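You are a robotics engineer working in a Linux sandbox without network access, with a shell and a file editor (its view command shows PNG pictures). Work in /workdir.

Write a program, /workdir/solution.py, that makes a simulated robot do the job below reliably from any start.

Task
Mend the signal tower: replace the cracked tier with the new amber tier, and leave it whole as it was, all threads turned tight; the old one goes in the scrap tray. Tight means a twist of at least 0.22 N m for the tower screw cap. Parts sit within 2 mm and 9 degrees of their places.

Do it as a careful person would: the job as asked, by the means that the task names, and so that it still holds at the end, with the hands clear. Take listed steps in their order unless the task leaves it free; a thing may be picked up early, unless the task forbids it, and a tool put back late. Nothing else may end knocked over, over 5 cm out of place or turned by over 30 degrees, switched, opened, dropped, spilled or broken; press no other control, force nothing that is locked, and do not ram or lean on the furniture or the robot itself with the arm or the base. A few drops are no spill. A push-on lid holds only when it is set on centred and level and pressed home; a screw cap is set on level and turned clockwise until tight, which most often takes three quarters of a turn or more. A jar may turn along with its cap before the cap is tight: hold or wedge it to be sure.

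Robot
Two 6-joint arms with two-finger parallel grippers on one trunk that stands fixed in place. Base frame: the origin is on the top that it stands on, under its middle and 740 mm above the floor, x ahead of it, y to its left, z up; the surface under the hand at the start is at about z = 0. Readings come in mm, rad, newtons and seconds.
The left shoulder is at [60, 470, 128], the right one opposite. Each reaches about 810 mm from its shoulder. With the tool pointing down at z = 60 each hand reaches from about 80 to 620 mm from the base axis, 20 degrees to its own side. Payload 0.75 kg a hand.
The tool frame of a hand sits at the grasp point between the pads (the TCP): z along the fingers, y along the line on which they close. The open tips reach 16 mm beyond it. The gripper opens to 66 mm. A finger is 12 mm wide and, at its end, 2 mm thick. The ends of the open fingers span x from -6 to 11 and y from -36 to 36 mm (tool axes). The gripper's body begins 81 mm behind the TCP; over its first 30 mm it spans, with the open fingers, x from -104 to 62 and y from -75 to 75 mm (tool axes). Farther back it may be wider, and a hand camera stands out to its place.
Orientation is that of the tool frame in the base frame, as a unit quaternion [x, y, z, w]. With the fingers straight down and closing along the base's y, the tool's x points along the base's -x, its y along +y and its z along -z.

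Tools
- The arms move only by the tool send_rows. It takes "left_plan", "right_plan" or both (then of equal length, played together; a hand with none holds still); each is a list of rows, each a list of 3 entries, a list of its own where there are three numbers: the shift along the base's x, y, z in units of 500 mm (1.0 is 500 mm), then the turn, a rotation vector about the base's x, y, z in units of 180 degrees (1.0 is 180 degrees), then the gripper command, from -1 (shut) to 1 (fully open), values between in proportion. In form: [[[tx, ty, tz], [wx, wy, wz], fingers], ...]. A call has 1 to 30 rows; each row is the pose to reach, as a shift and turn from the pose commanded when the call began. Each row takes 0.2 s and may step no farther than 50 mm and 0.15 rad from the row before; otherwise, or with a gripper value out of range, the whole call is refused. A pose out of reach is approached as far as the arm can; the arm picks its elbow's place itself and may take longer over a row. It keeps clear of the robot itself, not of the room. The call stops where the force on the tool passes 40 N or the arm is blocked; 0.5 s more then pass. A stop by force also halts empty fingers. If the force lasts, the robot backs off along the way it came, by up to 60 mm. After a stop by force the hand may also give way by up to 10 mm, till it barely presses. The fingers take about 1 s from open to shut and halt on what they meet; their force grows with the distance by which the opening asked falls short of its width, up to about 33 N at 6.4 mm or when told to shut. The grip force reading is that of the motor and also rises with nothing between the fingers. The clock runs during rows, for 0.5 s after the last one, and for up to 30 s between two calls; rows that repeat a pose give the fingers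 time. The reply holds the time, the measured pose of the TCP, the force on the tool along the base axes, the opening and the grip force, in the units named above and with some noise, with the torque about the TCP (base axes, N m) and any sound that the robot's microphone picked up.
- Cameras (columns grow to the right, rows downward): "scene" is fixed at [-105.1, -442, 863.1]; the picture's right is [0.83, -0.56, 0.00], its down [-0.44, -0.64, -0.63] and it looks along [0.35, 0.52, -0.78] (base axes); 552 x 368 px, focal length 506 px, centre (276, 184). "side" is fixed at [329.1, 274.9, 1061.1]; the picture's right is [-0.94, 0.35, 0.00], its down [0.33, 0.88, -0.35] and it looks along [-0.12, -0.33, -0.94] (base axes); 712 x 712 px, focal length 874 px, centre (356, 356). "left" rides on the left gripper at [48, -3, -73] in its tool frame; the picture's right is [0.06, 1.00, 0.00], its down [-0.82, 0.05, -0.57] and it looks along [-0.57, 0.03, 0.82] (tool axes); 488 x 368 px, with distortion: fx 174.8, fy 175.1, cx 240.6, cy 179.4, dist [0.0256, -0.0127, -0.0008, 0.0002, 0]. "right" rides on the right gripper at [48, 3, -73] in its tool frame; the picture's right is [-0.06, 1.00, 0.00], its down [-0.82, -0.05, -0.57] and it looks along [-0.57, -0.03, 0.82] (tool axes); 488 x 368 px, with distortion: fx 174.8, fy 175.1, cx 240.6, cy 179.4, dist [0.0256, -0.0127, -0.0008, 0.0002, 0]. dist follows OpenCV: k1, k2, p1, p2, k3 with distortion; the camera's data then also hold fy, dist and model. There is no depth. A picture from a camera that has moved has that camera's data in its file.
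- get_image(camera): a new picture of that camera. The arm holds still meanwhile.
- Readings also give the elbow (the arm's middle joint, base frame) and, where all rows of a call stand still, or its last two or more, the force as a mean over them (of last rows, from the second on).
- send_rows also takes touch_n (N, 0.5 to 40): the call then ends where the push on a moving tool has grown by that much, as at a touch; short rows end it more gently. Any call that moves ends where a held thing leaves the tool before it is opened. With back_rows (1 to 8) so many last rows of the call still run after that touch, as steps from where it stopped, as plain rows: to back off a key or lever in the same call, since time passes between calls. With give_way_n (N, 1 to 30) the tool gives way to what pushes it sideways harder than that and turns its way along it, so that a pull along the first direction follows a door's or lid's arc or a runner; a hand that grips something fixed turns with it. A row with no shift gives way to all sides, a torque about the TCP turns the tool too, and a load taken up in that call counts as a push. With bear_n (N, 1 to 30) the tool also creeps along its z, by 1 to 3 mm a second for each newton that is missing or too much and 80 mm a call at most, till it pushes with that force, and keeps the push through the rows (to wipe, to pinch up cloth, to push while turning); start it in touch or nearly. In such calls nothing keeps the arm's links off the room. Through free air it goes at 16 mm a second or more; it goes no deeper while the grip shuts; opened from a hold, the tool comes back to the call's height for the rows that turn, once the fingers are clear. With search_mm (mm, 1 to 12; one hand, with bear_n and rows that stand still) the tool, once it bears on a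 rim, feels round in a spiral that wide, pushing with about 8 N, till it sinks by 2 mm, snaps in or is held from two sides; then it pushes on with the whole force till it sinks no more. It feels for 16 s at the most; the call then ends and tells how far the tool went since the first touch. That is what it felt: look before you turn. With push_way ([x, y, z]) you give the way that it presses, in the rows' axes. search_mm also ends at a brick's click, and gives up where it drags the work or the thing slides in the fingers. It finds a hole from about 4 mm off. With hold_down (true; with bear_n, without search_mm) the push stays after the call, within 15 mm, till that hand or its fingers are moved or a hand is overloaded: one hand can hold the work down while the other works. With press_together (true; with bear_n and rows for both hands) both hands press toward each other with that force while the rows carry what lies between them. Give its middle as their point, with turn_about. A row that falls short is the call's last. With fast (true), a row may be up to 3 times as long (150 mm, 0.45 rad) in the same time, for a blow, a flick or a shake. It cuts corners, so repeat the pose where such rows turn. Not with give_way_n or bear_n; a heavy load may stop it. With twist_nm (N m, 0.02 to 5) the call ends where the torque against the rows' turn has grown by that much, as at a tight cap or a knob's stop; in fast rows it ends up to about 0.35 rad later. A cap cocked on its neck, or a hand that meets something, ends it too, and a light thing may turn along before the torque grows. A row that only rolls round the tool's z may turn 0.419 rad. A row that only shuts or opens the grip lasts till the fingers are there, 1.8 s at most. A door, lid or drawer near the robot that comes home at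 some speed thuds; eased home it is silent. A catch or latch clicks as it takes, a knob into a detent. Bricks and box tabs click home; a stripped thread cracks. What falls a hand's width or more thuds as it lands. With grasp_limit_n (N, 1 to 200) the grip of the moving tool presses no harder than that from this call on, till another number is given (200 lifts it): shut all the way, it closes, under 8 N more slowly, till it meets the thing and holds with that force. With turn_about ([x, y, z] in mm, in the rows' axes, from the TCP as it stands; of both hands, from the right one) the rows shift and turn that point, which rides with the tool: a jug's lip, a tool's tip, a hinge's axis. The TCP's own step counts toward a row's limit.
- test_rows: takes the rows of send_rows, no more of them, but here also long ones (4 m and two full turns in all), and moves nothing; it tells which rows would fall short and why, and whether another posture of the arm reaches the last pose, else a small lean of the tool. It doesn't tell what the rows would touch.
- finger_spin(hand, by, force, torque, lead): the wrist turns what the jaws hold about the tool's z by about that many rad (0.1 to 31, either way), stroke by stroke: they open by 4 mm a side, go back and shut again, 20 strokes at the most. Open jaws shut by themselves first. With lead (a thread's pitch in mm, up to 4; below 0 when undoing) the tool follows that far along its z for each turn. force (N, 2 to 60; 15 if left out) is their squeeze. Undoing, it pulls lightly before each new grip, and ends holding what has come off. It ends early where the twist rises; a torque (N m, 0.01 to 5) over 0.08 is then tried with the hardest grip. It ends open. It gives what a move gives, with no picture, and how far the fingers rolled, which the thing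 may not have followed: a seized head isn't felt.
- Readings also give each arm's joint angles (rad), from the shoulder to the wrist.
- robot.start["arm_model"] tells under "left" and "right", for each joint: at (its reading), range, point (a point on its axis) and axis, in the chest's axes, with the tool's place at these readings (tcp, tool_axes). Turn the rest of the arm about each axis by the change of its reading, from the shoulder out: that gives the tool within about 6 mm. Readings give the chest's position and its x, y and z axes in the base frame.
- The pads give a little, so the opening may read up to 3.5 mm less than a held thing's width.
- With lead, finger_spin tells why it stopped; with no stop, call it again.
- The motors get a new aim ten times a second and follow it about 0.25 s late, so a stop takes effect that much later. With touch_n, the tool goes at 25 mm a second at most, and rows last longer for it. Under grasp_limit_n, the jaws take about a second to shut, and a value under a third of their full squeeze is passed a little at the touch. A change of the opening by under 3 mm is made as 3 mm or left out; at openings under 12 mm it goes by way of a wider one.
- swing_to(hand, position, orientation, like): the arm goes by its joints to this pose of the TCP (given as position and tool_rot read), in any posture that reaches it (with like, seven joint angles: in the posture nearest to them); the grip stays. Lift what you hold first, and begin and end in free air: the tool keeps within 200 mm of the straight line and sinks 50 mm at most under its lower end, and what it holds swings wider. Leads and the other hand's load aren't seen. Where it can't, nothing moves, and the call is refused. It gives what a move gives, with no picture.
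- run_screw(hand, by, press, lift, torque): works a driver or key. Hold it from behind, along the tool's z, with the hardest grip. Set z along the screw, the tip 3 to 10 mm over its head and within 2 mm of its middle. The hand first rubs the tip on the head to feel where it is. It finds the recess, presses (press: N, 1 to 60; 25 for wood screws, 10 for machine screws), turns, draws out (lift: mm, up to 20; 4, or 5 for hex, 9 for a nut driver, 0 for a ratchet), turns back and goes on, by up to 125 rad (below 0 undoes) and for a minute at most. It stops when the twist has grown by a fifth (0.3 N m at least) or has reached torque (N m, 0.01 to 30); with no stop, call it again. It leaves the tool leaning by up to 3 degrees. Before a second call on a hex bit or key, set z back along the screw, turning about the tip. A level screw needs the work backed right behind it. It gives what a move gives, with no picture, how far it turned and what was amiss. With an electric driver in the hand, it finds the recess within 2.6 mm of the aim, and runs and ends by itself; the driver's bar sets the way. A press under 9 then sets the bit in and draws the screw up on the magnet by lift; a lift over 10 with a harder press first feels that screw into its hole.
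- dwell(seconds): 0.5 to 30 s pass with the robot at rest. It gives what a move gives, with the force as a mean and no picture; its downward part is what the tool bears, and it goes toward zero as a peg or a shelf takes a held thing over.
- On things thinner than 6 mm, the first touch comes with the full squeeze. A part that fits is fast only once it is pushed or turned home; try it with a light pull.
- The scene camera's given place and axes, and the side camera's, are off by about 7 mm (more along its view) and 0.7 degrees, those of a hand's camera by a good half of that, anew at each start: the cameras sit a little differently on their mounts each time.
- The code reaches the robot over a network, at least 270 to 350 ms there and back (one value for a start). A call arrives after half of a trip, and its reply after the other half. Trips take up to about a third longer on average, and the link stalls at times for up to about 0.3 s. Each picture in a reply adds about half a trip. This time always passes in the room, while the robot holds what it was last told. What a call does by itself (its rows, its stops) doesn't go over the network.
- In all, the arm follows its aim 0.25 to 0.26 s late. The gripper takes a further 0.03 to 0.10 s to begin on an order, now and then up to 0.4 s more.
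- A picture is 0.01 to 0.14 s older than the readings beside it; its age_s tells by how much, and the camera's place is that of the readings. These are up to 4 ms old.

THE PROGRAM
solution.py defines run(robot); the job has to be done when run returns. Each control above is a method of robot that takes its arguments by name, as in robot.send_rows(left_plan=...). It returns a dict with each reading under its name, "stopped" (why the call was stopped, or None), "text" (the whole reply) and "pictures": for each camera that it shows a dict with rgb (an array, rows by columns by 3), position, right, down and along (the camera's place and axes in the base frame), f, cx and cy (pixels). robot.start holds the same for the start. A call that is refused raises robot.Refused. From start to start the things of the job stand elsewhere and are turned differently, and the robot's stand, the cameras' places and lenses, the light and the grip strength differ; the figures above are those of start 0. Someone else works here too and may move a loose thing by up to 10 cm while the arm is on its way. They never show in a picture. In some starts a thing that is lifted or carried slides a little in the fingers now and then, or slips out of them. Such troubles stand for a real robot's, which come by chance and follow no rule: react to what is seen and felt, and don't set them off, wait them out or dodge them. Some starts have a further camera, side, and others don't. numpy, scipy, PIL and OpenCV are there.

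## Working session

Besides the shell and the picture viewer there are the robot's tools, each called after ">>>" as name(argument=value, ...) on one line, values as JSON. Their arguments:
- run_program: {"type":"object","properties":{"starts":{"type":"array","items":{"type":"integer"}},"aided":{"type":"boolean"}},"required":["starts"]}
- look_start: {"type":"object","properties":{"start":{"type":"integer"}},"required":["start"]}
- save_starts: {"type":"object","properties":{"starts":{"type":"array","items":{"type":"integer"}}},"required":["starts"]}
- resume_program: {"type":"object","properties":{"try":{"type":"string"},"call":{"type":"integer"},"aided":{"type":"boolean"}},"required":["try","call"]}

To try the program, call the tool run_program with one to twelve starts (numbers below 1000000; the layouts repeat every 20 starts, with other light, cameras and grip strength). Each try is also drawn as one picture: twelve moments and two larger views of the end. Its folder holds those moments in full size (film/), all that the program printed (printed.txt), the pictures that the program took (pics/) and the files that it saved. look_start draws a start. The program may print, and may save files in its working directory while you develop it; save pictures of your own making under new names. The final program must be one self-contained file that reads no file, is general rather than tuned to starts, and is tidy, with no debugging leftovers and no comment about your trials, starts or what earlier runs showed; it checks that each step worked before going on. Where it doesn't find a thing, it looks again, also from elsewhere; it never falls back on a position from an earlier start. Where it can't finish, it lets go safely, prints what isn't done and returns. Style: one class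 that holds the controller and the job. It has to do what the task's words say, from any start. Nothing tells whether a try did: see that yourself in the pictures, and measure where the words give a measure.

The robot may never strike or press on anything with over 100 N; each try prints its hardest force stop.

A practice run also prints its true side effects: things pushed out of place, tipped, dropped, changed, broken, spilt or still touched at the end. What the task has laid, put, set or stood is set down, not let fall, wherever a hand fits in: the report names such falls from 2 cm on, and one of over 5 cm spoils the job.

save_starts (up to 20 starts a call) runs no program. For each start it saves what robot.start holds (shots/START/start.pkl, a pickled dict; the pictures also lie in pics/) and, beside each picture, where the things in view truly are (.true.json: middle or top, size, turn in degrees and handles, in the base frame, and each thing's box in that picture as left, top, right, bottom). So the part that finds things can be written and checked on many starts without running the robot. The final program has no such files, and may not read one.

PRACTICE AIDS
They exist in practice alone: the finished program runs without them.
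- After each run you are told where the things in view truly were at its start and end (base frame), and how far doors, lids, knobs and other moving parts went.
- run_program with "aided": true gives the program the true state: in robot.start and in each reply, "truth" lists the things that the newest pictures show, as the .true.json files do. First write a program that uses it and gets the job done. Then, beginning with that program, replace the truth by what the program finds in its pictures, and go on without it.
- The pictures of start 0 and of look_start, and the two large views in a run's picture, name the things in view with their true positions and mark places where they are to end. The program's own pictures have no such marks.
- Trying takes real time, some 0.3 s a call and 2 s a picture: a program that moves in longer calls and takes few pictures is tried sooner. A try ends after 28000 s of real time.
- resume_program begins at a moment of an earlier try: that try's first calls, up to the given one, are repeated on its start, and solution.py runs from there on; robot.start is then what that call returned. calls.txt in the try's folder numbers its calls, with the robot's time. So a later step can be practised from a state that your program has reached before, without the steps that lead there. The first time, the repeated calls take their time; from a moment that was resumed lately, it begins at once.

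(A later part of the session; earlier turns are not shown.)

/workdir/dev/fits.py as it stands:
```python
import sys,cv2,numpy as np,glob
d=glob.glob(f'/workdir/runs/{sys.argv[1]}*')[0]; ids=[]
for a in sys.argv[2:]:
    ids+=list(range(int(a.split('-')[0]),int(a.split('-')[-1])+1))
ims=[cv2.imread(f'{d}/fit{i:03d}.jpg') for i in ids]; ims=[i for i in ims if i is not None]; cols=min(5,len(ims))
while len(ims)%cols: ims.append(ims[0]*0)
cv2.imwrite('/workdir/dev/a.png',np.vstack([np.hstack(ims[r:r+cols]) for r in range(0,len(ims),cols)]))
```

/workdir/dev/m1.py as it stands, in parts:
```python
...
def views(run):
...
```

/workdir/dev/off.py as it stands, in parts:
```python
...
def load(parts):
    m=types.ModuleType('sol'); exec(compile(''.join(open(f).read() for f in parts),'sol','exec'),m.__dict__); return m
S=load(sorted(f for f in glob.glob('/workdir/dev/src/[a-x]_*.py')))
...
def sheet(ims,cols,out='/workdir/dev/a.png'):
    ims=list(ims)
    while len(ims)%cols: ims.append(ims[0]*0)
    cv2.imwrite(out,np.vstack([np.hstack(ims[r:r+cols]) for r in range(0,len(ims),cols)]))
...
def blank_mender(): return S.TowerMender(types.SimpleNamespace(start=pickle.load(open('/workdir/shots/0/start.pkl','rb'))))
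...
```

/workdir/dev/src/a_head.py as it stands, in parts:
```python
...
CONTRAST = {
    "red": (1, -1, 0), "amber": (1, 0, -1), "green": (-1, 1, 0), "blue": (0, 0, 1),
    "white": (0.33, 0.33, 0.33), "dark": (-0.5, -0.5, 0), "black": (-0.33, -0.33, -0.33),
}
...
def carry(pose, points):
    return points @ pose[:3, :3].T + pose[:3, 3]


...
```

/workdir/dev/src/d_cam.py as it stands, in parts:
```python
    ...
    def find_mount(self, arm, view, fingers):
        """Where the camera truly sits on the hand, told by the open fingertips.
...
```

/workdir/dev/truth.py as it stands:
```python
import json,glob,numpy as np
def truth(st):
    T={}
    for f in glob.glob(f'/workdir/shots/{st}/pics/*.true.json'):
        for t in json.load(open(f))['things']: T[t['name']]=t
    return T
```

```bash
cd /workdir; grep lamb runs/029_start*/out.txt | sed -E 's/.*start([0-9]+).out.txt: +register f[0-9]+ /\1 /; s/<lamb//; s/ +/ /g' | awk '{k=$1" "$2; gsub(/d\[ ?/,""); gsub(/\]/,""); s[k]=s[k]" "$3":"$6} END{for(k in s) print k, s[k]}' | sort -n | cut -c1-200; python3 dev/fits.py 029_start60 1 4 10 12 30 0 6 8
```

```text
41 left  q0.98:-1. q0.96:-1. q0.98:-1. q0.98:-1. q1.00:-1. q1.00:-1. q1.00:-1. q1.00:-1. q1.00:-1.2 q1.00:-1.2 q1.00:-1.2 q1.00:-1.2 q1.00:-1.2 q1.00:-1.2
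41 right  q0.94:4.2 q0.89:4.2 q0.81:4.2 q0.85:4.1 q0.93:4.2 q0.87:4.2 q0.87:4. q0.87:3.9 q0.87:4.2 q0.87:4.2 q0.96:4.1 q0.98:4.1 q0.98:4.1
48 left  q1.00:-4.6 q1.00:-4.6 q1.00:-4.6 q1.00:-4.6 q1.00:-4.6 q1.00:-4.6 q1.00:-4.6 q1.00:-4.6 q1.00:-4.9 q1.00:-4.9 q1.00:-4.9 q1.00:-4.9 q1.00:-4.9 q1.00:-4.5
48 right  q0.98:-9.1 q1.00:-9.1 q1.00:-9.2 q1.00:-9.2 q1.00:-9.2 q1.00:-9.2 q1.00:-9.5 q1.00:-9.5
50 left  q0.98:7.5 q1.00:7.6 q1.00:7.5 q0.98:7.6 q0.98:7.5 q0.98:7.5 q0.98:7.5 q1.00:7.5 q1.00:7.3 q1.00:7.3 q1.00:7.3 q1.00:7.3
50 right  q1.00:0.4 q1.00:0.3 q1.00:0.3 q1.00:0.3 q1.00:0.3 q1.00:0.3 q1.00:0.3 q1.00:0.3 q1.00:0.
51 left  q0.96:-1.6 q0.94:-1.5 q0.94:-1.5 q0.94:-1.5 q0.98:-1.5 q0.98:-1.5 q0.98:-1.5 q1.00:-1.5 q1.00:-1.8 q1.00:-1.8 q1.00:-1.8 q1.00:-1.8 q1.00:-1.8
51 right  q1.00:-4.4 q1.00:-4.4 q1.00:-4.4 q1.00:-4.4 q1.00:-4.4 q1.00:-4.4 q1.00:-4.4 q1.00:-4.4
52 left  q0.98:0.1 q0.98:0.1 q0.98:0.1 q1.00:0.1 q1.00:0.1 q1.00:0.1 q1.00:0.1 q1.00:0.1 q1.00:0.1 q1.00:0.1 q1.00:0.1 q1.00:0.1
52 right  q1.00:-2.3 q1.00:-2.3 q1.00:-2.4 q1.00:-2.4 q1.00:-2.4 q1.00:-2.4 q1.00:-2.4 q1.00:-2.4 q1.00:-2.4 q1.00:-2.4 q1.00:-2.4
53 left  q0.98:10.5 q0.98:10.5 q1.00:10.5 q1.00:10.5 q1.00:10.6 q1.00:10.6 q1.00:10.5 q1.00:10.5 q1.00:10.3 q1.00:10.3 q1.00:10.3 q1.00:10.3 q1.00:10.2
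53 right  q0.96:-2.2 q1.00:-2.3 q0.98:-2.3 q1.00:-2.3 q1.00:-2.3 q0.98:-2.3 q0.98:-2.3 q0.96:-2.3 q0.96:-2.3 q0.96:-2.3 q0.98:-2.3
54 left  q0.93:2. q1.00:2. q1.00:2. q0.98:2. q0.98:2. q0.98:2.1 q0.98:2.1
54 right  q1.00:3.3 q1.00:3.4 q1.00:3.4 q1.00:3.4 q1.00:3.4 q1.00:3.4 q1.00:3.4 q1.00:3.4 q1.00:3.4 q1.00:3.4 q1.00:3.4
56 left  q1.00:-0.2 q0.98:-0.2 q0.98:-0.3 q1.00:-0.3 q1.00:-0.3 q1.00:-0.3 q1.00:-0.3 q1.00:-0.2 q1.00:-0.6 q1.00:-0.6 q1.00:-0.6 q1.00:-0.6
56 right  q1.00:2.9 q1.00:2.9 q0.98:2.9 q1.00:2.9 q1.00:2.9 q1.00:2.9 q1.00:2.9 q1.00:2.9 q1.00:2.5 q1.00:2.5 q1.00:2.6 q1.00:2.6
57 left  q0.96:9.9 q1.00:9.8 q1.00:9.8 q1.00:9.8 q1.00:9.8 q1.00:9.8 q1.00:9.8 q1.00:9.8
57 right  q0.94:5.1 q0.98:5.1 q0.98:5.1 q0.98:5.1 q0.98:5.1 q0.98:5.1 q0.98:5.1 q0.98:5.1 q1.00:5.1 q1.00:5.1 q1.00:4.6
58 left  q1.00:0.8 q1.00:0.6 q1.00:0.6 q1.00:0.6 q1.00:0.6 q1.00:0.6 q1.00:0.6 q1.00:0.6 q1.00:0.7 q1.00:0.7 q1.00:0.7 q1.00:0.7
58 right  q0.98:0.6 q0.98:0.6 q0.98:0.6 q1.00:0.6 q1.00:0.6 q1.00:0.6 q1.00:0.6 q1.00:0.6 q1.00:0.7 q1.00:0.7 q1.00:0.7 q1.00:0.7
59 left  q0.96:0.3 q0.96:0.3 q1.00:0.3 q1.00:0.2 q1.00:0.3 q1.00:0.3 q1.00:0.3 q1.00:0.2 q1.00:0.3 q1.00:0.3 q1.00:0.3 q1.00:0.3
59 right  q1.00:-1.9 q0.98:-2. q0.98:-2. q0.98:-2. q0.98:-2.1 q0.98:-2. q0.98:-2. q0.94:-2.
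60 left  q0.87:6.8 q0.87:6.8 q0.83:11.6 q0.91:6.7 q0.91:6.7 q0.91:6.7 q0.91:6.7 q1.00:6.7 q0.98:6. q1.00:6.1 q1.00:6.6 q1.00:6.6 q1.00:6.6 q1.00:6.6 q1.00:6.6 q1.00:6.6 q1.00:6.6 q1.00:6.5 q1.00:6.6 q
60 right  q1.00:-3.7 q0.98:-3.7 q0.80:-15. q0.89:-3.7 q0.91:-3.7 q0.89:-3.8 q0.83:-3.8 q0.80:-15. q0.80:-15. q0.80:-15. q0.80:-14.9
```

View /workdir/dev/a.png

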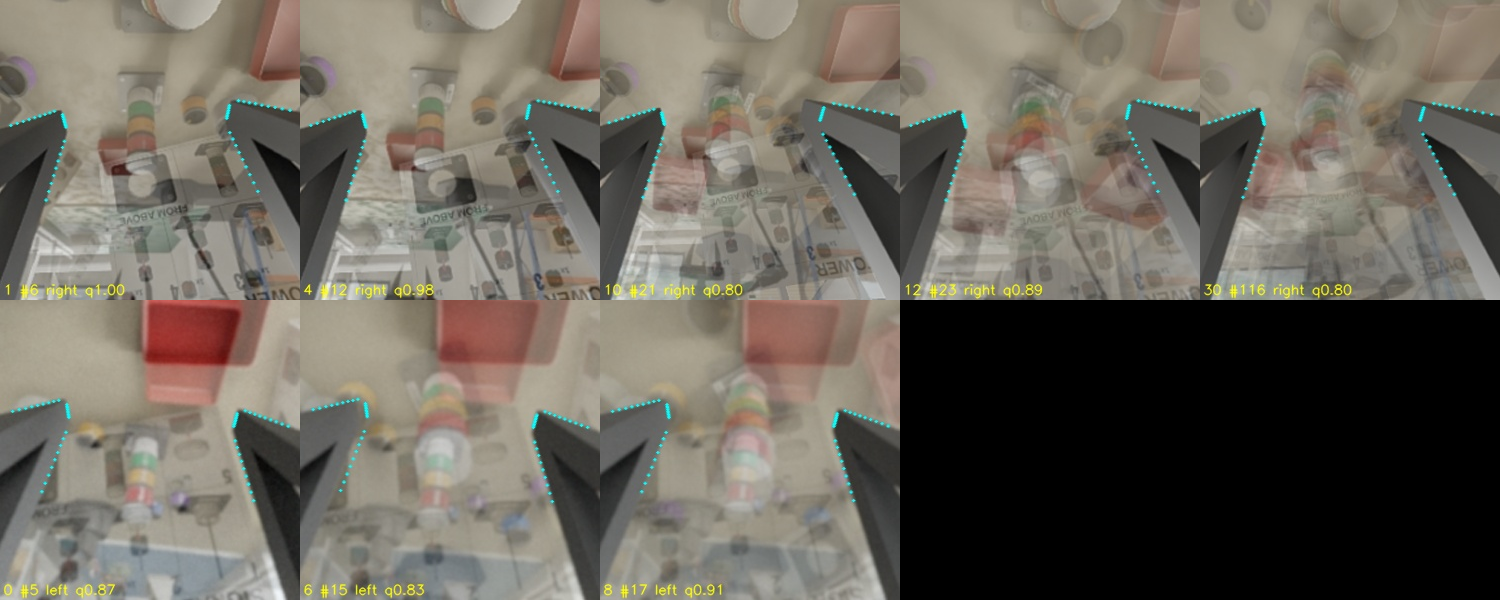

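```bash
cd /workdir/dev; cat > m4.py <<'EOF'
from m1 import *
D={}
for run in sorted(glob.glob('/workdir/runs/02[2-9]_*')):
    if not os.path.exists(run+'/log.pkl'): continue
    st=run.split('start')[1]
    try: m,V=views(run)
    except Exception as e: print(run,e); continue
    for h in S.HANDS:
        if len(V[h])>=4 and (st,h) not in D:
            v=V[h][0][1]; ims=[np.uint8(np.clip(x[1].image+.5,0,255)) for x in V[h][:10]]; v.image=None; v.open=v.open.astype(np.uint8)
            D[st,h]=(v,ims,np.mean([x[2] for x in V[h]]),m.arms[h].given_mount)
pickle.dump(D,open('mounts.pkl','wb')); print(len(D))
ims=[]
for k in [('60','right'),('60','left'),('41','right'),('50','right')]:
    I=np.float32(D[k][1][:4])[:,90:290,90:400]
    w=(I[...,0]-I[...,2]); b=I.mean(-1)
    for x in (I.mean(0)[...,::-1],w.mean(0)*3+64,w.max(0)*3+64,b.max(0),I.std(0).mean(-1)*6):
        x=np.clip(x,0,255).astype(np.uint8); ims.append(x if x.ndim==3 else np.dstack([x]*3))
sheet(ims,5)
EOF
time python3 m4.py
```

```text
94
real	0m8.320s
user	0m4.662s
sys	0m2.919s
```

View /workdir/dev/a.png

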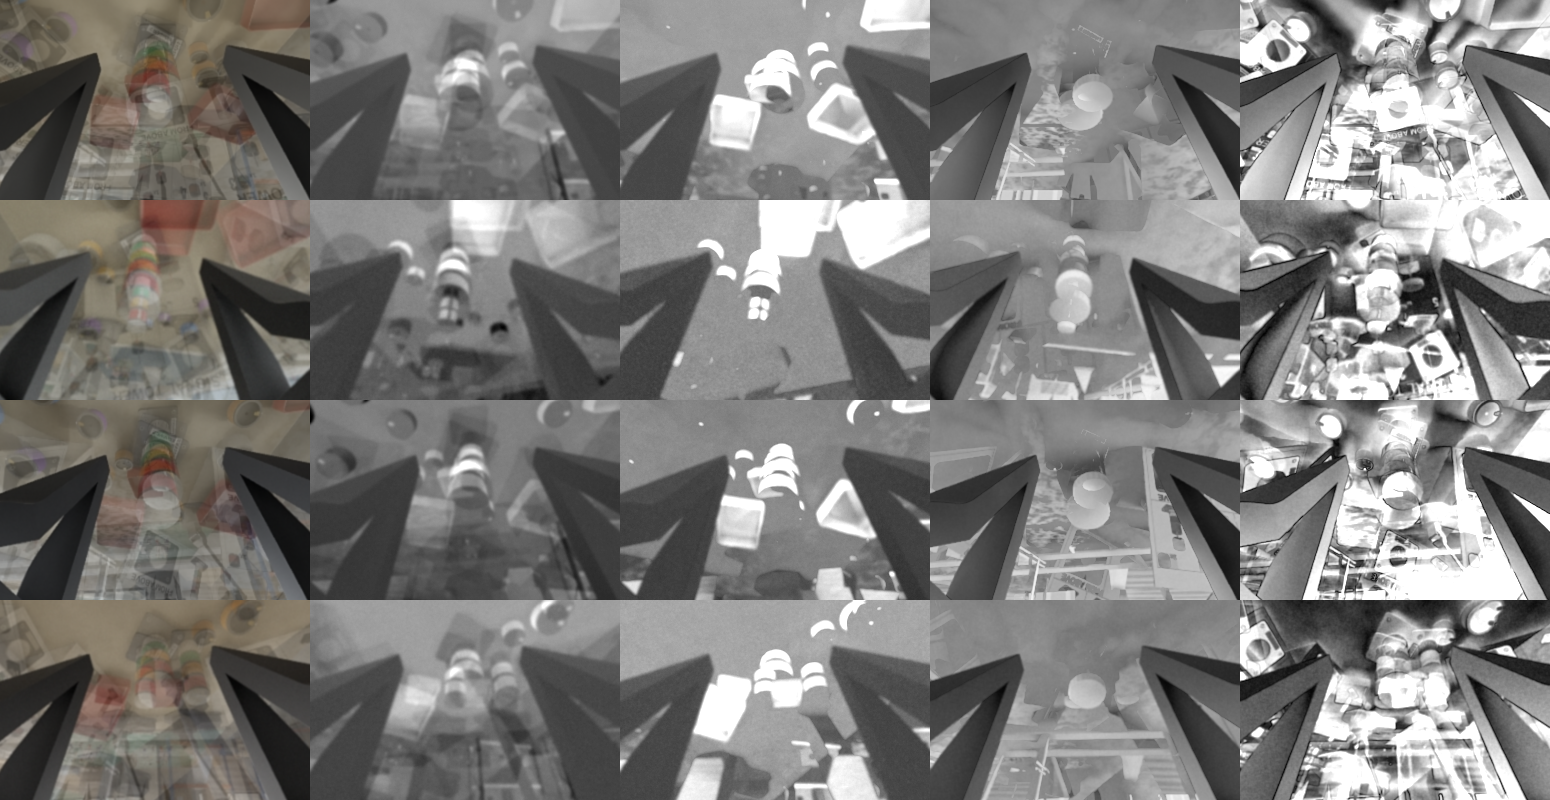

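```bash
cd /workdir/dev; cat > m5.py <<'EOF'
from off import *
import copy
D=pickle.load(open('mounts.pkl','rb')); m=blank_mender(); R=[]
MIX=[(-.33,-.33,-.33),(-1,-.3,.7),(-1.3,-.2,1.2),(-1.5,0,1.5)]
def fit(k,n,mix,first=0):
    v,ims,w,given=D[k]; v=copy.copy(v); v.open=v.open.astype(np.float32); S.CONTRAST['black']=mix
    arm=m.arms[k[1]]; arm.given_mount=given; arm.backdrops={i:np.float32(x) for i,x in enumerate(ims[first:first+n])}
    q={}; rg=m.register
    def reg(*a): q['f']=rg(*a); return q['f']
    m.register=reg; m.find_mount(arm,v,[(S.FINGER+[0,w/2,0])*[1,s,1] for s in (1,-1)]); del m.register
    return S.carry(q['f'].pose,np.array([0,0,8.])),q['f'].quality
for k in D:
    gold=fit(k,10,MIX[1])
    row=[]
    for mix in MIX:
        for n,first in ((1,0),(1,1),(2,0),(4,0),(8,0)):
            p,q=fit(k,n,mix,first); row.append((np.linalg.norm(p-gold[0]),q,(p-gold[0])[2]))
    R.append(row)
    if max(x[0] for x in row)>1.2: print(k,gold[0].round(1),'%.2f'%gold[1],' | '.join('%.1f q%.2f'%x[:2] for x in row),flush=True)
R=np.array(R).reshape(len(R),4,5,3)
print('mean',R[...,0].mean(0),'max',R[...,0].max(0),'qmin',R[...,1].min(0),'qmean',R[...,1].mean(0),'zbias',np.median(R[...,2],0),sep='\n')
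EOF
time python3 m5.py
```

```text
('1', 'left') [-2.  -1.9 11.5] 1.00 0.1 q0.98 | 0.1 q0.80 | 0.0 q1.00 | 0.0 q1.00 | 0.0 q1.00 | 0.0 q0.98 | 0.1 q0.76 | 0.0 q1.00 | 0.0 q1.00 | 0.0 q1.00 | 0.0 q0.93 | 0.1 q0.76 | 0.0 q0.93 | 0.0 q0.96 | 0.0 q0.96 | 1.6 q0.70 | 0.3 q0.70 | 0.9 q0.80 | 0.3 q0.94 | 0.1 q0.93
('2', 'left') [-1.5  0.5  8.3] 1.00 0.2 q0.96 | 0.2 q1.00 | 0.2 q1.00 | 0.2 q1.00 | 0.0 q1.00 | 0.2 q0.96 | 0.2 q0.85 | 0.2 q1.00 | 0.2 q1.00 | 0.0 q1.00 | 0.2 q0.89 | 0.2 q0.85 | 0.2 q0.96 | 0.2 q1.00 | 0.1 q1.00 | 0.3 q0.67 | 13.2 q0.56 | 0.2 q0.67 | 0.1 q0.85 | 0.1 q1.00
('3', 'left') [2.1 2.1 8.3] 1.00 0.1 q0.93 | 0.1 q0.81 | 0.1 q0.98 | 0.1 q1.00 | 0.0 q1.00 | 0.1 q0.93 | 0.1 q0.78 | 0.1 q0.96 | 0.0 q1.00 | 0.0 q1.00 | 0.1 q0.81 | 0.0 q0.78 | 0.1 q0.96 | 0.0 q0.98 | 0.0 q1.00 | 1.7 q0.50 | 17.4 q0.48 | 0.3 q0.43 | 0.3 q0.61 | 0.1 q0.91
('4', 'left') [-4.1  0.1 11.7] 1.00 0.1 q1.00 | 0.0 q0.93 | 0.0 q1.00 | 0.0 q1.00 | 0.0 q1.00 | 0.1 q1.00 | 0.0 q0.94 | 0.0 q1.00 | 0.0 q1.00 | 0.0 q1.00 | 12.9 q0.78 | 0.0 q0.94 | 0.0 q1.00 | 0.1 q1.00 | 0.0 q1.00 | 14.9 q0.69 | 0.1 q0.81 | 0.1 q0.78 | 0.2 q0.91 | 0.2 q0.98
('26', 'left') [ 1.1 -1.9  4.7] 1.00 0.0 q0.89 | 0.1 q0.89 | 0.1 q0.98 | 0.0 q1.00 | 0.0 q1.00 | 0.1 q0.89 | 0.1 q0.81 | 0.1 q0.93 | 0.0 q1.00 | 0.0 q1.00 | 0.1 q0.89 | 0.1 q0.78 | 0.1 q0.89 | 0.1 q1.00 | 0.0 q1.00 | 0.3 q0.69 | 4.9 q0.50 | 0.6 q0.54 | 0.2 q1.00 | 0.1 q1.00
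('26', 'right') [ 0.5 -0.9  2.2] 1.00 0.3 q0.74 | 0.1 q0.80 | 0.2 q0.87 | 0.2 q0.94 | 0.0 q1.00 | 3.4 q0.70 | 0.1 q0.76 | 0.2 q0.89 | 0.2 q0.94 | 0.0 q1.00 | 0.4 q0.72 | 0.1 q0.76 | 0.2 q0.91 | 0.2 q0.94 | 0.1 q1.00 | 0.5 q0.69 | 0.7 q0.48 | 0.1 q0.76 | 0.2 q0.81 | 0.1 q0.98
('27', 'left') [3.  1.6 4.6] 1.00 0.2 q0.89 | 0.1 q0.93 | 0.2 q0.91 | 0.2 q1.00 | 0.1 q1.00 | 0.2 q0.89 | 0.2 q0.93 | 0.2 q0.91 | 0.2 q1.00 | 0.1 q1.00 | 0.2 q0.89 | 0.2 q0.94 | 0.2 q0.91 | 0.2 q1.00 | 0.1 q1.00 | 0.4 q0.89 | 9.5 q0.57 | 0.3 q0.59 | 0.2 q0.93 | 0.2 q0.93
('27', 'right') [-5.4  0.5 10. ] 1.00 0.1 q0.91 | 0.2 q0.96 | 0.1 q1.00 | 0.0 q1.00 | 0.0 q1.00 | 13.1 q0.80 | 0.1 q0.96 | 0.1 q1.00 | 0.0 q1.00 | 0.0 q1.00 | 13.2 q0.76 | 0.1 q0.96 | 0.1 q0.89 | 0.0 q1.00 | 0.0 q1.00 | 15.9 q0.69 | 0.1 q0.85 | 16.0 q0.70 | 0.2 q0.72 | 0.2 q0.72
('30', 'left') [0.2 3.6 8.1] 0.98 0.1 q0.94 | 0.6 q0.65 | 0.0 q0.89 | 0.1 q0.98 | 0.0 q0.98 | 0.1 q0.94 | 0.3 q0.65 | 0.0 q0.89 | 0.1 q0.98 | 0.0 q0.98 | 0.1 q0.89 | 0.1 q0.63 | 0.1 q0.91 | 0.2 q0.96 | 0.0 q1.00 | 1.4 q0.52 | 12.6 q0.54 | 0.4 q0.59 | 0.4 q0.59 | 0.2 q1.00
('30', 'right') [-1.7  0.7  5.3] 1.00 0.1 q0.96 | 0.5 q0.74 | 0.2 q0.98 | 0.0 q1.00 | 0.0 q1.00 | 0.1 q0.94 | 0.4 q0.74 | 0.2 q1.00 | 0.0 q1.00 | 0.0 q1.00 | 0.1 q0.96 | 0.3 q0.74 | 0.1 q0.98 | 0.0 q1.00 | 0.0 q1.00 | 11.8 q0.70 | 5.1 q0.30 | 0.1 q0.70 | 0.1 q1.00 | 0.1 q1.00
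('32', 'left') [0.3 2.2 3.5] 1.00 0.1 q0.93 | 0.1 q0.74 | 0.1 q0.91 | 0.0 q1.00 | 0.0 q1.00 | 0.1 q0.93 | 0.1 q0.72 | 0.1 q0.91 | 0.0 q1.00 | 0.0 q1.00 | 0.1 q0.93 | 0.1 q0.70 | 0.1 q0.93 | 0.0 q1.00 | 0.0 q1.00 | 0.1 q0.93 | 5.5 q0.46 | 0.1 q0.89 | 0.1 q1.00 | 0.0 q1.00
('33', 'left') [5.3 2.7 6.7] 1.00 0.1 q1.00 | 0.1 q0.91 | 0.1 q1.00 | 0.1 q1.00 | 0.0 q1.00 | 0.1 q1.00 | 0.1 q0.91 | 0.1 q0.98 | 0.1 q1.00 | 0.0 q1.00 | 0.1 q0.78 | 0.1 q0.91 | 0.1 q0.93 | 0.1 q1.00 | 0.0 q1.00 | 21.4 q0.57 | 0.2 q0.70 | 21.5 q0.56 | 0.1 q0.93 | 0.0 q0.98
('33', 'right') [-2.3  5.  12. ] 1.00 2.1 q0.87 | 0.2 q0.80 | 1.7 q0.87 | 0.1 q0.96 | 0.1 q1.00 | 2.2 q0.87 | 0.1 q0.80 | 1.7 q0.89 | 0.1 q0.96 | 0.1 q1.00 | 2.3 q0.87 | 0.2 q0.80 | 1.2 q0.81 | 0.1 q0.96 | 0.1 q1.00 | 2.9 q0.72 | 1.2 q0.59 | 0.5 q0.78 | 0.1 q0.94 | 0.2 q1.00
('10', 'left') [-5.  -2.3  9.2] 1.00 0.1 q0.98 | 0.2 q0.81 | 0.1 q1.00 | 0.0 q1.00 | 0.0 q1.00 | 0.1 q0.98 | 0.3 q0.76 | 0.0 q1.00 | 0.0 q1.00 | 0.0 q1.00 | 0.1 q0.81 | 0.3 q0.72 | 0.1 q0.93 | 0.1 q0.98 | 0.0 q1.00 | 29.0 q0.33 | 8.1 q0.39 | 29.9 q0.39 | 29.5 q0.35 | 18.0 q0.24
('10', 'right') [-1.8 -2.3 10.1] 1.00 0.1 q0.98 | 0.1 q0.81 | 0.1 q1.00 | 0.1 q1.00 | 0.0 q1.00 | 0.1 q0.96 | 0.1 q0.81 | 0.1 q0.98 | 0.1 q1.00 | 0.0 q1.00 | 0.1 q0.96 | 0.1 q0.78 | 0.1 q0.96 | 0.1 q1.00 | 0.0 q1.00 | 4.5 q0.67 | 6.9 q0.37 | 0.4 q0.76 | 0.2 q1.00 | 0.2 q1.00
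('7', 'left') [1.5 0.2 6.2] 1.00 0.1 q0.91 | 0.1 q0.93 | 0.1 q0.93 | 0.1 q1.00 | 0.0 q1.00 | 0.1 q0.93 | 0.1 q0.93 | 0.1 q0.93 | 0.1 q1.00 | 0.0 q1.00 | 0.1 q0.93 | 0.1 q0.94 | 0.1 q0.93 | 0.1 q1.00 | 0.0 q1.00 | 0.2 q0.83 | 9.7 q0.59 | 0.2 q0.87 | 0.2 q0.96 | 0.1 q1.00
('7', 'right') [-6.5  0.5 10.4] 1.00 0.0 q0.93 | 0.1 q0.98 | 0.0 q1.00 | 0.0 q1.00 | 0.0 q1.00 | 13.3 q0.83 | 0.1 q0.98 | 0.1 q1.00 | 0.0 q1.00 | 0.0 q1.00 | 13.4 q0.78 | 0.1 q0.96 | 0.1 q0.96 | 0.0 q1.00 | 0.0 q1.00 | 15.9 q0.69 | 0.2 q0.85 | 16.0 q0.69 | 0.1 q0.74 | 0.1 q0.89
('49', 'right') [-7.8  1.8 12.7] 1.00 11.7 q0.80 | 0.1 q0.91 | 0.1 q0.98 | 0.0 q1.00 | 0.0 q1.00 | 0.2 q0.81 | 0.1 q0.91 | 0.2 q0.98 | 0.0 q1.00 | 0.0 q1.00 | 0.3 q0.85 | 0.1 q0.91 | 0.3 q0.98 | 0.1 q1.00 | 0.1 q1.00 | 0.7 q0.74 | 0.2 q0.83 | 0.5 q0.85 | 0.3 q1.00 | 0.2 q1.00
('39', 'left') [ 3.4 -0.8  1.3] 1.00 0.1 q0.96 | 0.1 q0.89 | 0.2 q1.00 | 0.1 q0.98 | 0.0 q1.00 | 0.1 q0.96 | 0.1 q0.89 | 0.2 q1.00 | 0.1 q0.98 | 0.0 q1.00 | 0.2 q0.72 | 0.1 q0.87 | 0.2 q0.94 | 0.0 q0.98 | 0.0 q1.00 | 23.1 q0.56 | 0.3 q0.74 | 21.7 q0.48 | 0.1 q0.69 | 0.1 q0.96
('39', 'right') [1.2 0.2 4.7] 1.00 0.1 q0.94 | 0.1 q0.89 | 0.0 q1.00 | 0.1 q1.00 | 0.0 q1.00 | 0.1 q0.94 | 0.2 q0.83 | 0.1 q1.00 | 0.1 q1.00 | 0.0 q1.00 | 0.1 q0.94 | 0.2 q0.81 | 0.0 q1.00 | 0.0 q1.00 | 0.0 q1.00 | 0.2 q0.65 | 10.9 q0.61 | 0.1 q0.80 | 0.1 q0.98 | 0.1 q1.00
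('40', 'right') [ 3.1 -2.   8.7] 1.00 0.0 q0.94 | 0.2 q0.83 | 0.1 q1.00 | 0.1 q1.00 | 0.0 q1.00 | 0.0 q0.94 | 0.2 q0.83 | 0.1 q1.00 | 0.1 q1.00 | 0.1 q1.00 | 0.1 q0.94 | 0.1 q0.78 | 0.1 q1.00 | 0.1 q1.00 | 0.1 q1.00 | 0.3 q0.87 | 2.1 q0.43 | 0.2 q0.78 | 0.2 q1.00 | 0.1 q0.94
('41', 'left') [-0.4 -3.2  7.4] 1.00 0.1 q0.94 | 0.1 q0.76 | 0.1 q0.98 | 0.0 q1.00 | 0.0 q1.00 | 0.1 q0.91 | 0.1 q0.78 | 0.1 q1.00 | 0.0 q1.00 | 0.0 q1.00 | 0.1 q0.76 | 0.1 q0.80 | 0.0 q0.93 | 0.1 q0.96 | 0.0 q1.00 | 1.7 q0.67 | 0.4 q0.56 | 1.7 q0.65 | 0.6 q0.83 | 0.1 q0.89
('41', 'right') [-1.3  8.9 10.9] 1.00 0.3 q0.89 | 0.1 q0.70 | 0.1 q0.91 | 0.1 q0.91 | 0.1 q0.98 | 0.2 q0.89 | 0.2 q0.74 | 0.1 q0.91 | 0.1 q0.96 | 0.1 q0.98 | 0.3 q0.87 | 0.2 q0.72 | 0.1 q0.93 | 0.1 q1.00 | 0.0 q1.00 | 16.4 q0.69 | 18.2 q0.33 | 0.1 q0.76 | 0.2 q1.00 | 0.1 q0.96
('42', 'left') [-0.1 -4.6 11.8] 0.98 1.3 q0.72 | 0.1 q0.87 | 0.3 q0.87 | 0.1 q0.96 | 0.0 q0.98 | 1.2 q0.72 | 0.1 q0.85 | 0.5 q0.83 | 0.1 q0.96 | 0.0 q0.98 | 1.1 q0.72 | 0.1 q0.80 | 0.7 q0.89 | 0.1 q0.94 | 0.0 q1.00 | 0.9 q0.63 | 3.4 q0.54 | 0.5 q0.72 | 0.1 q0.91 | 0.1 q0.98
('42', 'right') [3.7 4.3 8. ] 1.00 0.2 q0.76 | 4.0 q0.78 | 2.6 q0.83 | 2.6 q0.85 | 0.1 q0.93 | 0.3 q0.74 | 3.9 q0.72 | 2.7 q0.83 | 2.5 q0.83 | 0.1 q0.96 | 2.3 q0.80 | 3.9 q0.72 | 2.5 q0.87 | 1.5 q0.74 | 0.1 q0.98 | 2.7 q0.74 | 3.8 q0.61 | 2.7 q0.78 | 0.1 q0.91 | 0.1 q0.98
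('44', 'left') [-1.2  1.5  5.2] 1.00 0.1 q1.00 | 0.1 q0.96 | 0.0 q1.00 | 0.0 q1.00 | 0.0 q1.00 | 0.1 q1.00 | 0.0 q0.94 | 0.0 q1.00 | 0.0 q1.00 | 0.0 q1.00 | 0.2 q0.69 | 0.1 q0.93 | 0.0 q1.00 | 0.0 q1.00 | 0.0 q1.00 | 19.3 q0.54 | 0.2 q0.78 | 0.1 q0.63 | 0.1 q0.81 | 0.1 q0.83
('46', 'left') [ 3.5 -4.   4.8] 1.00 0.0 q0.96 | 0.2 q0.70 | 0.3 q0.91 | 0.1 q0.98 | 0.1 q0.98 | 0.0 q0.98 | 0.2 q0.70 | 0.2 q0.93 | 0.0 q0.98 | 0.0 q1.00 | 0.0 q1.00 | 0.2 q0.69 | 0.2 q0.96 | 0.0 q1.00 | 0.1 q1.00 | 0.1 q1.00 | 9.9 q0.54 | 0.1 q0.94 | 0.1 q1.00 | 0.2 q1.00
('47', 'right') [ 1.3  0.9 13.8] 1.00 12.4 q0.81 | 0.1 q0.98 | 0.1 q1.00 | 0.0 q1.00 | 0.0 q1.00 | 11.4 q0.76 | 0.1 q0.98 | 0.1 q1.00 | 0.0 q1.00 | 0.0 q1.00 | 11.6 q0.70 | 0.0 q0.98 | 0.1 q0.89 | 0.0 q1.00 | 0.0 q1.00 | 13.7 q0.67 | 0.1 q0.96 | 0.2 q0.76 | 0.2 q0.78 | 0.2 q0.78
('50', 'left') [-1.6  1.1 15.8] 1.00 0.0 q0.96 | 0.1 q0.78 | 0.0 q0.98 | 0.0 q1.00 | 0.0 q1.00 | 0.0 q0.94 | 4.4 q0.70 | 0.0 q0.96 | 0.0 q1.00 | 0.0 q1.00 | 0.0 q0.93 | 4.4 q0.74 | 0.0 q0.94 | 0.1 q1.00 | 0.0 q1.00 | 0.2 q0.63 | 7.0 q0.57 | 0.3 q0.70 | 0.1 q0.70 | 0.1 q0.98
('50', 'right') [1.8 0.9 8.1] 1.00 0.1 q0.98 | 0.3 q0.78 | 0.1 q1.00 | 0.0 q1.00 | 0.1 q1.00 | 0.1 q0.98 | 0.3 q0.78 | 0.1 q1.00 | 0.0 q1.00 | 0.1 q1.00 | 0.1 q0.98 | 0.4 q0.76 | 0.2 q1.00 | 0.0 q1.00 | 0.1 q1.00 | 0.3 q0.87 | 1.2 q0.43 | 0.2 q0.91 | 0.0 q0.98 | 0.1 q1.00
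('69', 'right') [ 0.7 -2.1  9. ] 1.00 12.9 q0.76 | 0.1 q0.96 | 0.1 q1.00 | 0.1 q1.00 | 0.0 q1.00 | 0.2 q0.83 | 0.1 q0.96 | 0.2 q1.00 | 0.1 q1.00 | 0.0 q1.00 | 0.3 q0.80 | 0.2 q0.89 | 0.2 q0.98 | 0.1 q1.00 | 0.0 q1.00 | 0.3 q0.57 | 0.6 q0.65 | 0.4 q0.67 | 0.4 q0.76 | 0.2 q0.91
('52', 'left') [-0.5  1.5  8.3] 1.00 0.0 q0.94 | 0.0 q0.94 | 0.1 q1.00 | 0.0 q1.00 | 0.0 q1.00 | 0.0 q0.94 | 0.0 q0.91 | 0.0 q1.00 | 0.0 q0.98 | 0.0 q1.00 | 0.1 q0.91 | 0.1 q0.85 | 0.0 q0.98 | 0.0 q0.98 | 0.0 q1.00 | 0.1 q0.83 | 5.5 q0.56 | 0.2 q0.85 | 0.1 q0.96 | 0.0 q0.96
('53', 'left') [-3.7  0.4 18.7] 1.00 0.2 q1.00 | 0.0 q0.81 | 0.0 q0.96 | 0.1 q1.00 | 0.0 q1.00 | 0.1 q1.00 | 0.0 q0.80 | 0.0 q0.96 | 0.0 q1.00 | 0.0 q1.00 | 13.4 q0.74 | 0.1 q0.81 | 0.1 q0.89 | 0.0 q1.00 | 0.1 q1.00 | 15.7 q0.59 | 4.4 q0.57 | 4.9 q0.63 | 0.1 q0.87 | 0.2 q0.98
('53', 'right') [-1.3  2.8  5.9] 1.00 0.2 q0.94 | 0.3 q0.81 | 0.1 q0.94 | 0.1 q0.94 | 0.1 q1.00 | 13.4 q0.74 | 0.3 q0.78 | 0.1 q0.93 | 0.1 q0.93 | 0.1 q1.00 | 13.3 q0.74 | 0.3 q0.69 | 0.1 q0.93 | 0.2 q0.93 | 0.1 q1.00 | 13.0 q0.70 | 2.2 q0.50 | 0.2 q0.80 | 0.3 q0.87 | 0.2 q0.93
('54', 'left') [-0.2  5.7 10.3] 1.00 9.6 q0.76 | 0.1 q0.94 | 0.1 q0.98 | 0.2 q1.00 | 0.1 q0.96 | 0.0 q0.87 | 0.1 q0.94 | 0.2 q1.00 | 0.2 q1.00 | 0.1 q0.96 | 0.0 q0.85 | 0.1 q0.94 | 0.1 q1.00 | 0.2 q1.00 | 0.1 q1.00 | 0.1 q0.85 | 0.2 q0.94 | 0.1 q1.00 | 0.3 q1.00 | 0.2 q1.00
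('54', 'right') [-5.3  5.5 10.6] 1.00 0.0 q0.94 | 0.5 q0.80 | 0.0 q1.00 | 0.0 q1.00 | 0.0 q1.00 | 0.1 q0.94 | 0.5 q0.80 | 0.0 q1.00 | 0.0 q1.00 | 0.0 q1.00 | 0.1 q0.94 | 0.4 q0.72 | 0.1 q1.00 | 0.0 q1.00 | 0.0 q1.00 | 0.4 q0.89 | 3.1 q0.61 | 0.3 q0.80 | 0.2 q0.94 | 0.1 q1.00
('58', 'left') [-0.8 -3.8  8.7] 1.00 0.0 q1.00 | 1.3 q0.69 | 0.3 q0.94 | 0.0 q1.00 | 0.0 q1.00 | 0.0 q1.00 | 1.5 q0.65 | 0.3 q0.96 | 0.0 q1.00 | 0.0 q1.00 | 0.0 q1.00 | 1.5 q0.61 | 0.2 q1.00 | 0.0 q1.00 | 0.0 q1.00 | 0.1 q0.98 | 0.1 q0.63 | 0.1 q0.93 | 0.1 q1.00 | 0.1 q1.00
('59', 'left') [-2.2 -0.   7.9] 1.00 0.1 q0.98 | 0.1 q0.96 | 0.1 q0.96 | 0.1 q1.00 | 0.0 q1.00 | 0.1 q0.98 | 0.2 q0.96 | 0.1 q0.96 | 0.1 q1.00 | 0.0 q1.00 | 0.4 q0.69 | 0.2 q0.96 | 0.2 q0.98 | 0.1 q1.00 | 0.0 q0.98 | 21.4 q0.69 | 3.9 q0.57 | 21.0 q0.57 | 0.3 q0.65 | 0.1 q0.83
('59', 'right') [-4.7 -2.8  6.3] 1.00 0.1 q0.91 | 0.1 q0.83 | 0.1 q1.00 | 0.1 q0.96 | 0.1 q0.98 | 0.1 q0.91 | 0.1 q0.83 | 0.1 q0.98 | 0.1 q0.96 | 0.1 q1.00 | 0.1 q0.91 | 0.1 q0.81 | 0.0 q0.96 | 0.1 q0.96 | 0.1 q1.00 | 12.1 q0.69 | 17.1 q0.56 | 0.2 q0.80 | 0.1 q0.96 | 0.1 q1.00
('60', 'left') [-3.6 -2.2 14.6] 1.00 11.7 q0.83 | 0.2 q0.91 | 0.1 q0.87 | 0.1 q0.91 | 0.0 q1.00 | 0.1 q0.87 | 0.1 q0.96 | 0.1 q0.89 | 0.1 q1.00 | 0.0 q1.00 | 0.1 q0.89 | 0.1 q0.96 | 0.1 q0.91 | 0.1 q1.00 | 0.0 q1.00 | 0.3 q0.89 | 0.5 q0.81 | 0.3 q0.93 | 0.2 q0.98 | 0.1 q0.94
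('60', 'right') [3.  6.3 4.2] 0.96 0.0 q0.98 | 9.0 q0.80 | 0.0 q0.96 | 0.1 q0.89 | 0.0 q0.91 | 0.0 q1.00 | 9.1 q0.80 | 0.0 q1.00 | 0.1 q0.94 | 0.0 q0.91 | 0.0 q1.00 | 9.2 q0.80 | 0.0 q1.00 | 0.0 q0.98 | 0.0 q0.91 | 0.1 q1.00 | 0.2 q0.65 | 0.1 q0.94 | 0.1 q1.00 | 0.1 q0.96
mean
[[0.75 0.27 0.14 0.1  0.04]
 [0.71 0.32 0.15 0.1  0.03]
 [1.   0.33 0.15 0.11 0.05]
 [2.97 2.18 1.64 0.5  0.32]]
max
[[12.94  8.95  2.62  2.59  0.14]
 [13.39  9.12  2.74  2.5   0.14]
 [13.44  9.18  2.54  1.5   0.17]
 [29.04 18.24 29.93 29.52 17.97]]
qmin
[[0.72 0.65 0.83 0.85 0.91]
 [0.7  0.65 0.83 0.83 0.91]
 [0.69 0.61 0.81 0.74 0.91]
 [0.33 0.3  0.39 0.35 0.24]]
qmean
[[0.92 0.87 0.97 0.99 1.  ]
 [0.92 0.87 0.97 0.99 1.  ]
 [0.89 0.85 0.96 0.99 1.  ]
 [0.79 0.67 0.82 0.92 0.96]]
zbias
[[-0.02  0.03 -0.02 -0.04  0.01]
 [-0.02 -0.   -0.03 -0.04  0.  ]
 [-0.04 -0.   -0.04 -0.05 -0.03]
 [-0.1  -0.08 -0.09 -0.14 -0.11]]
real	3m59.136s
user	3m50.229s
sys	0m24.739s
```

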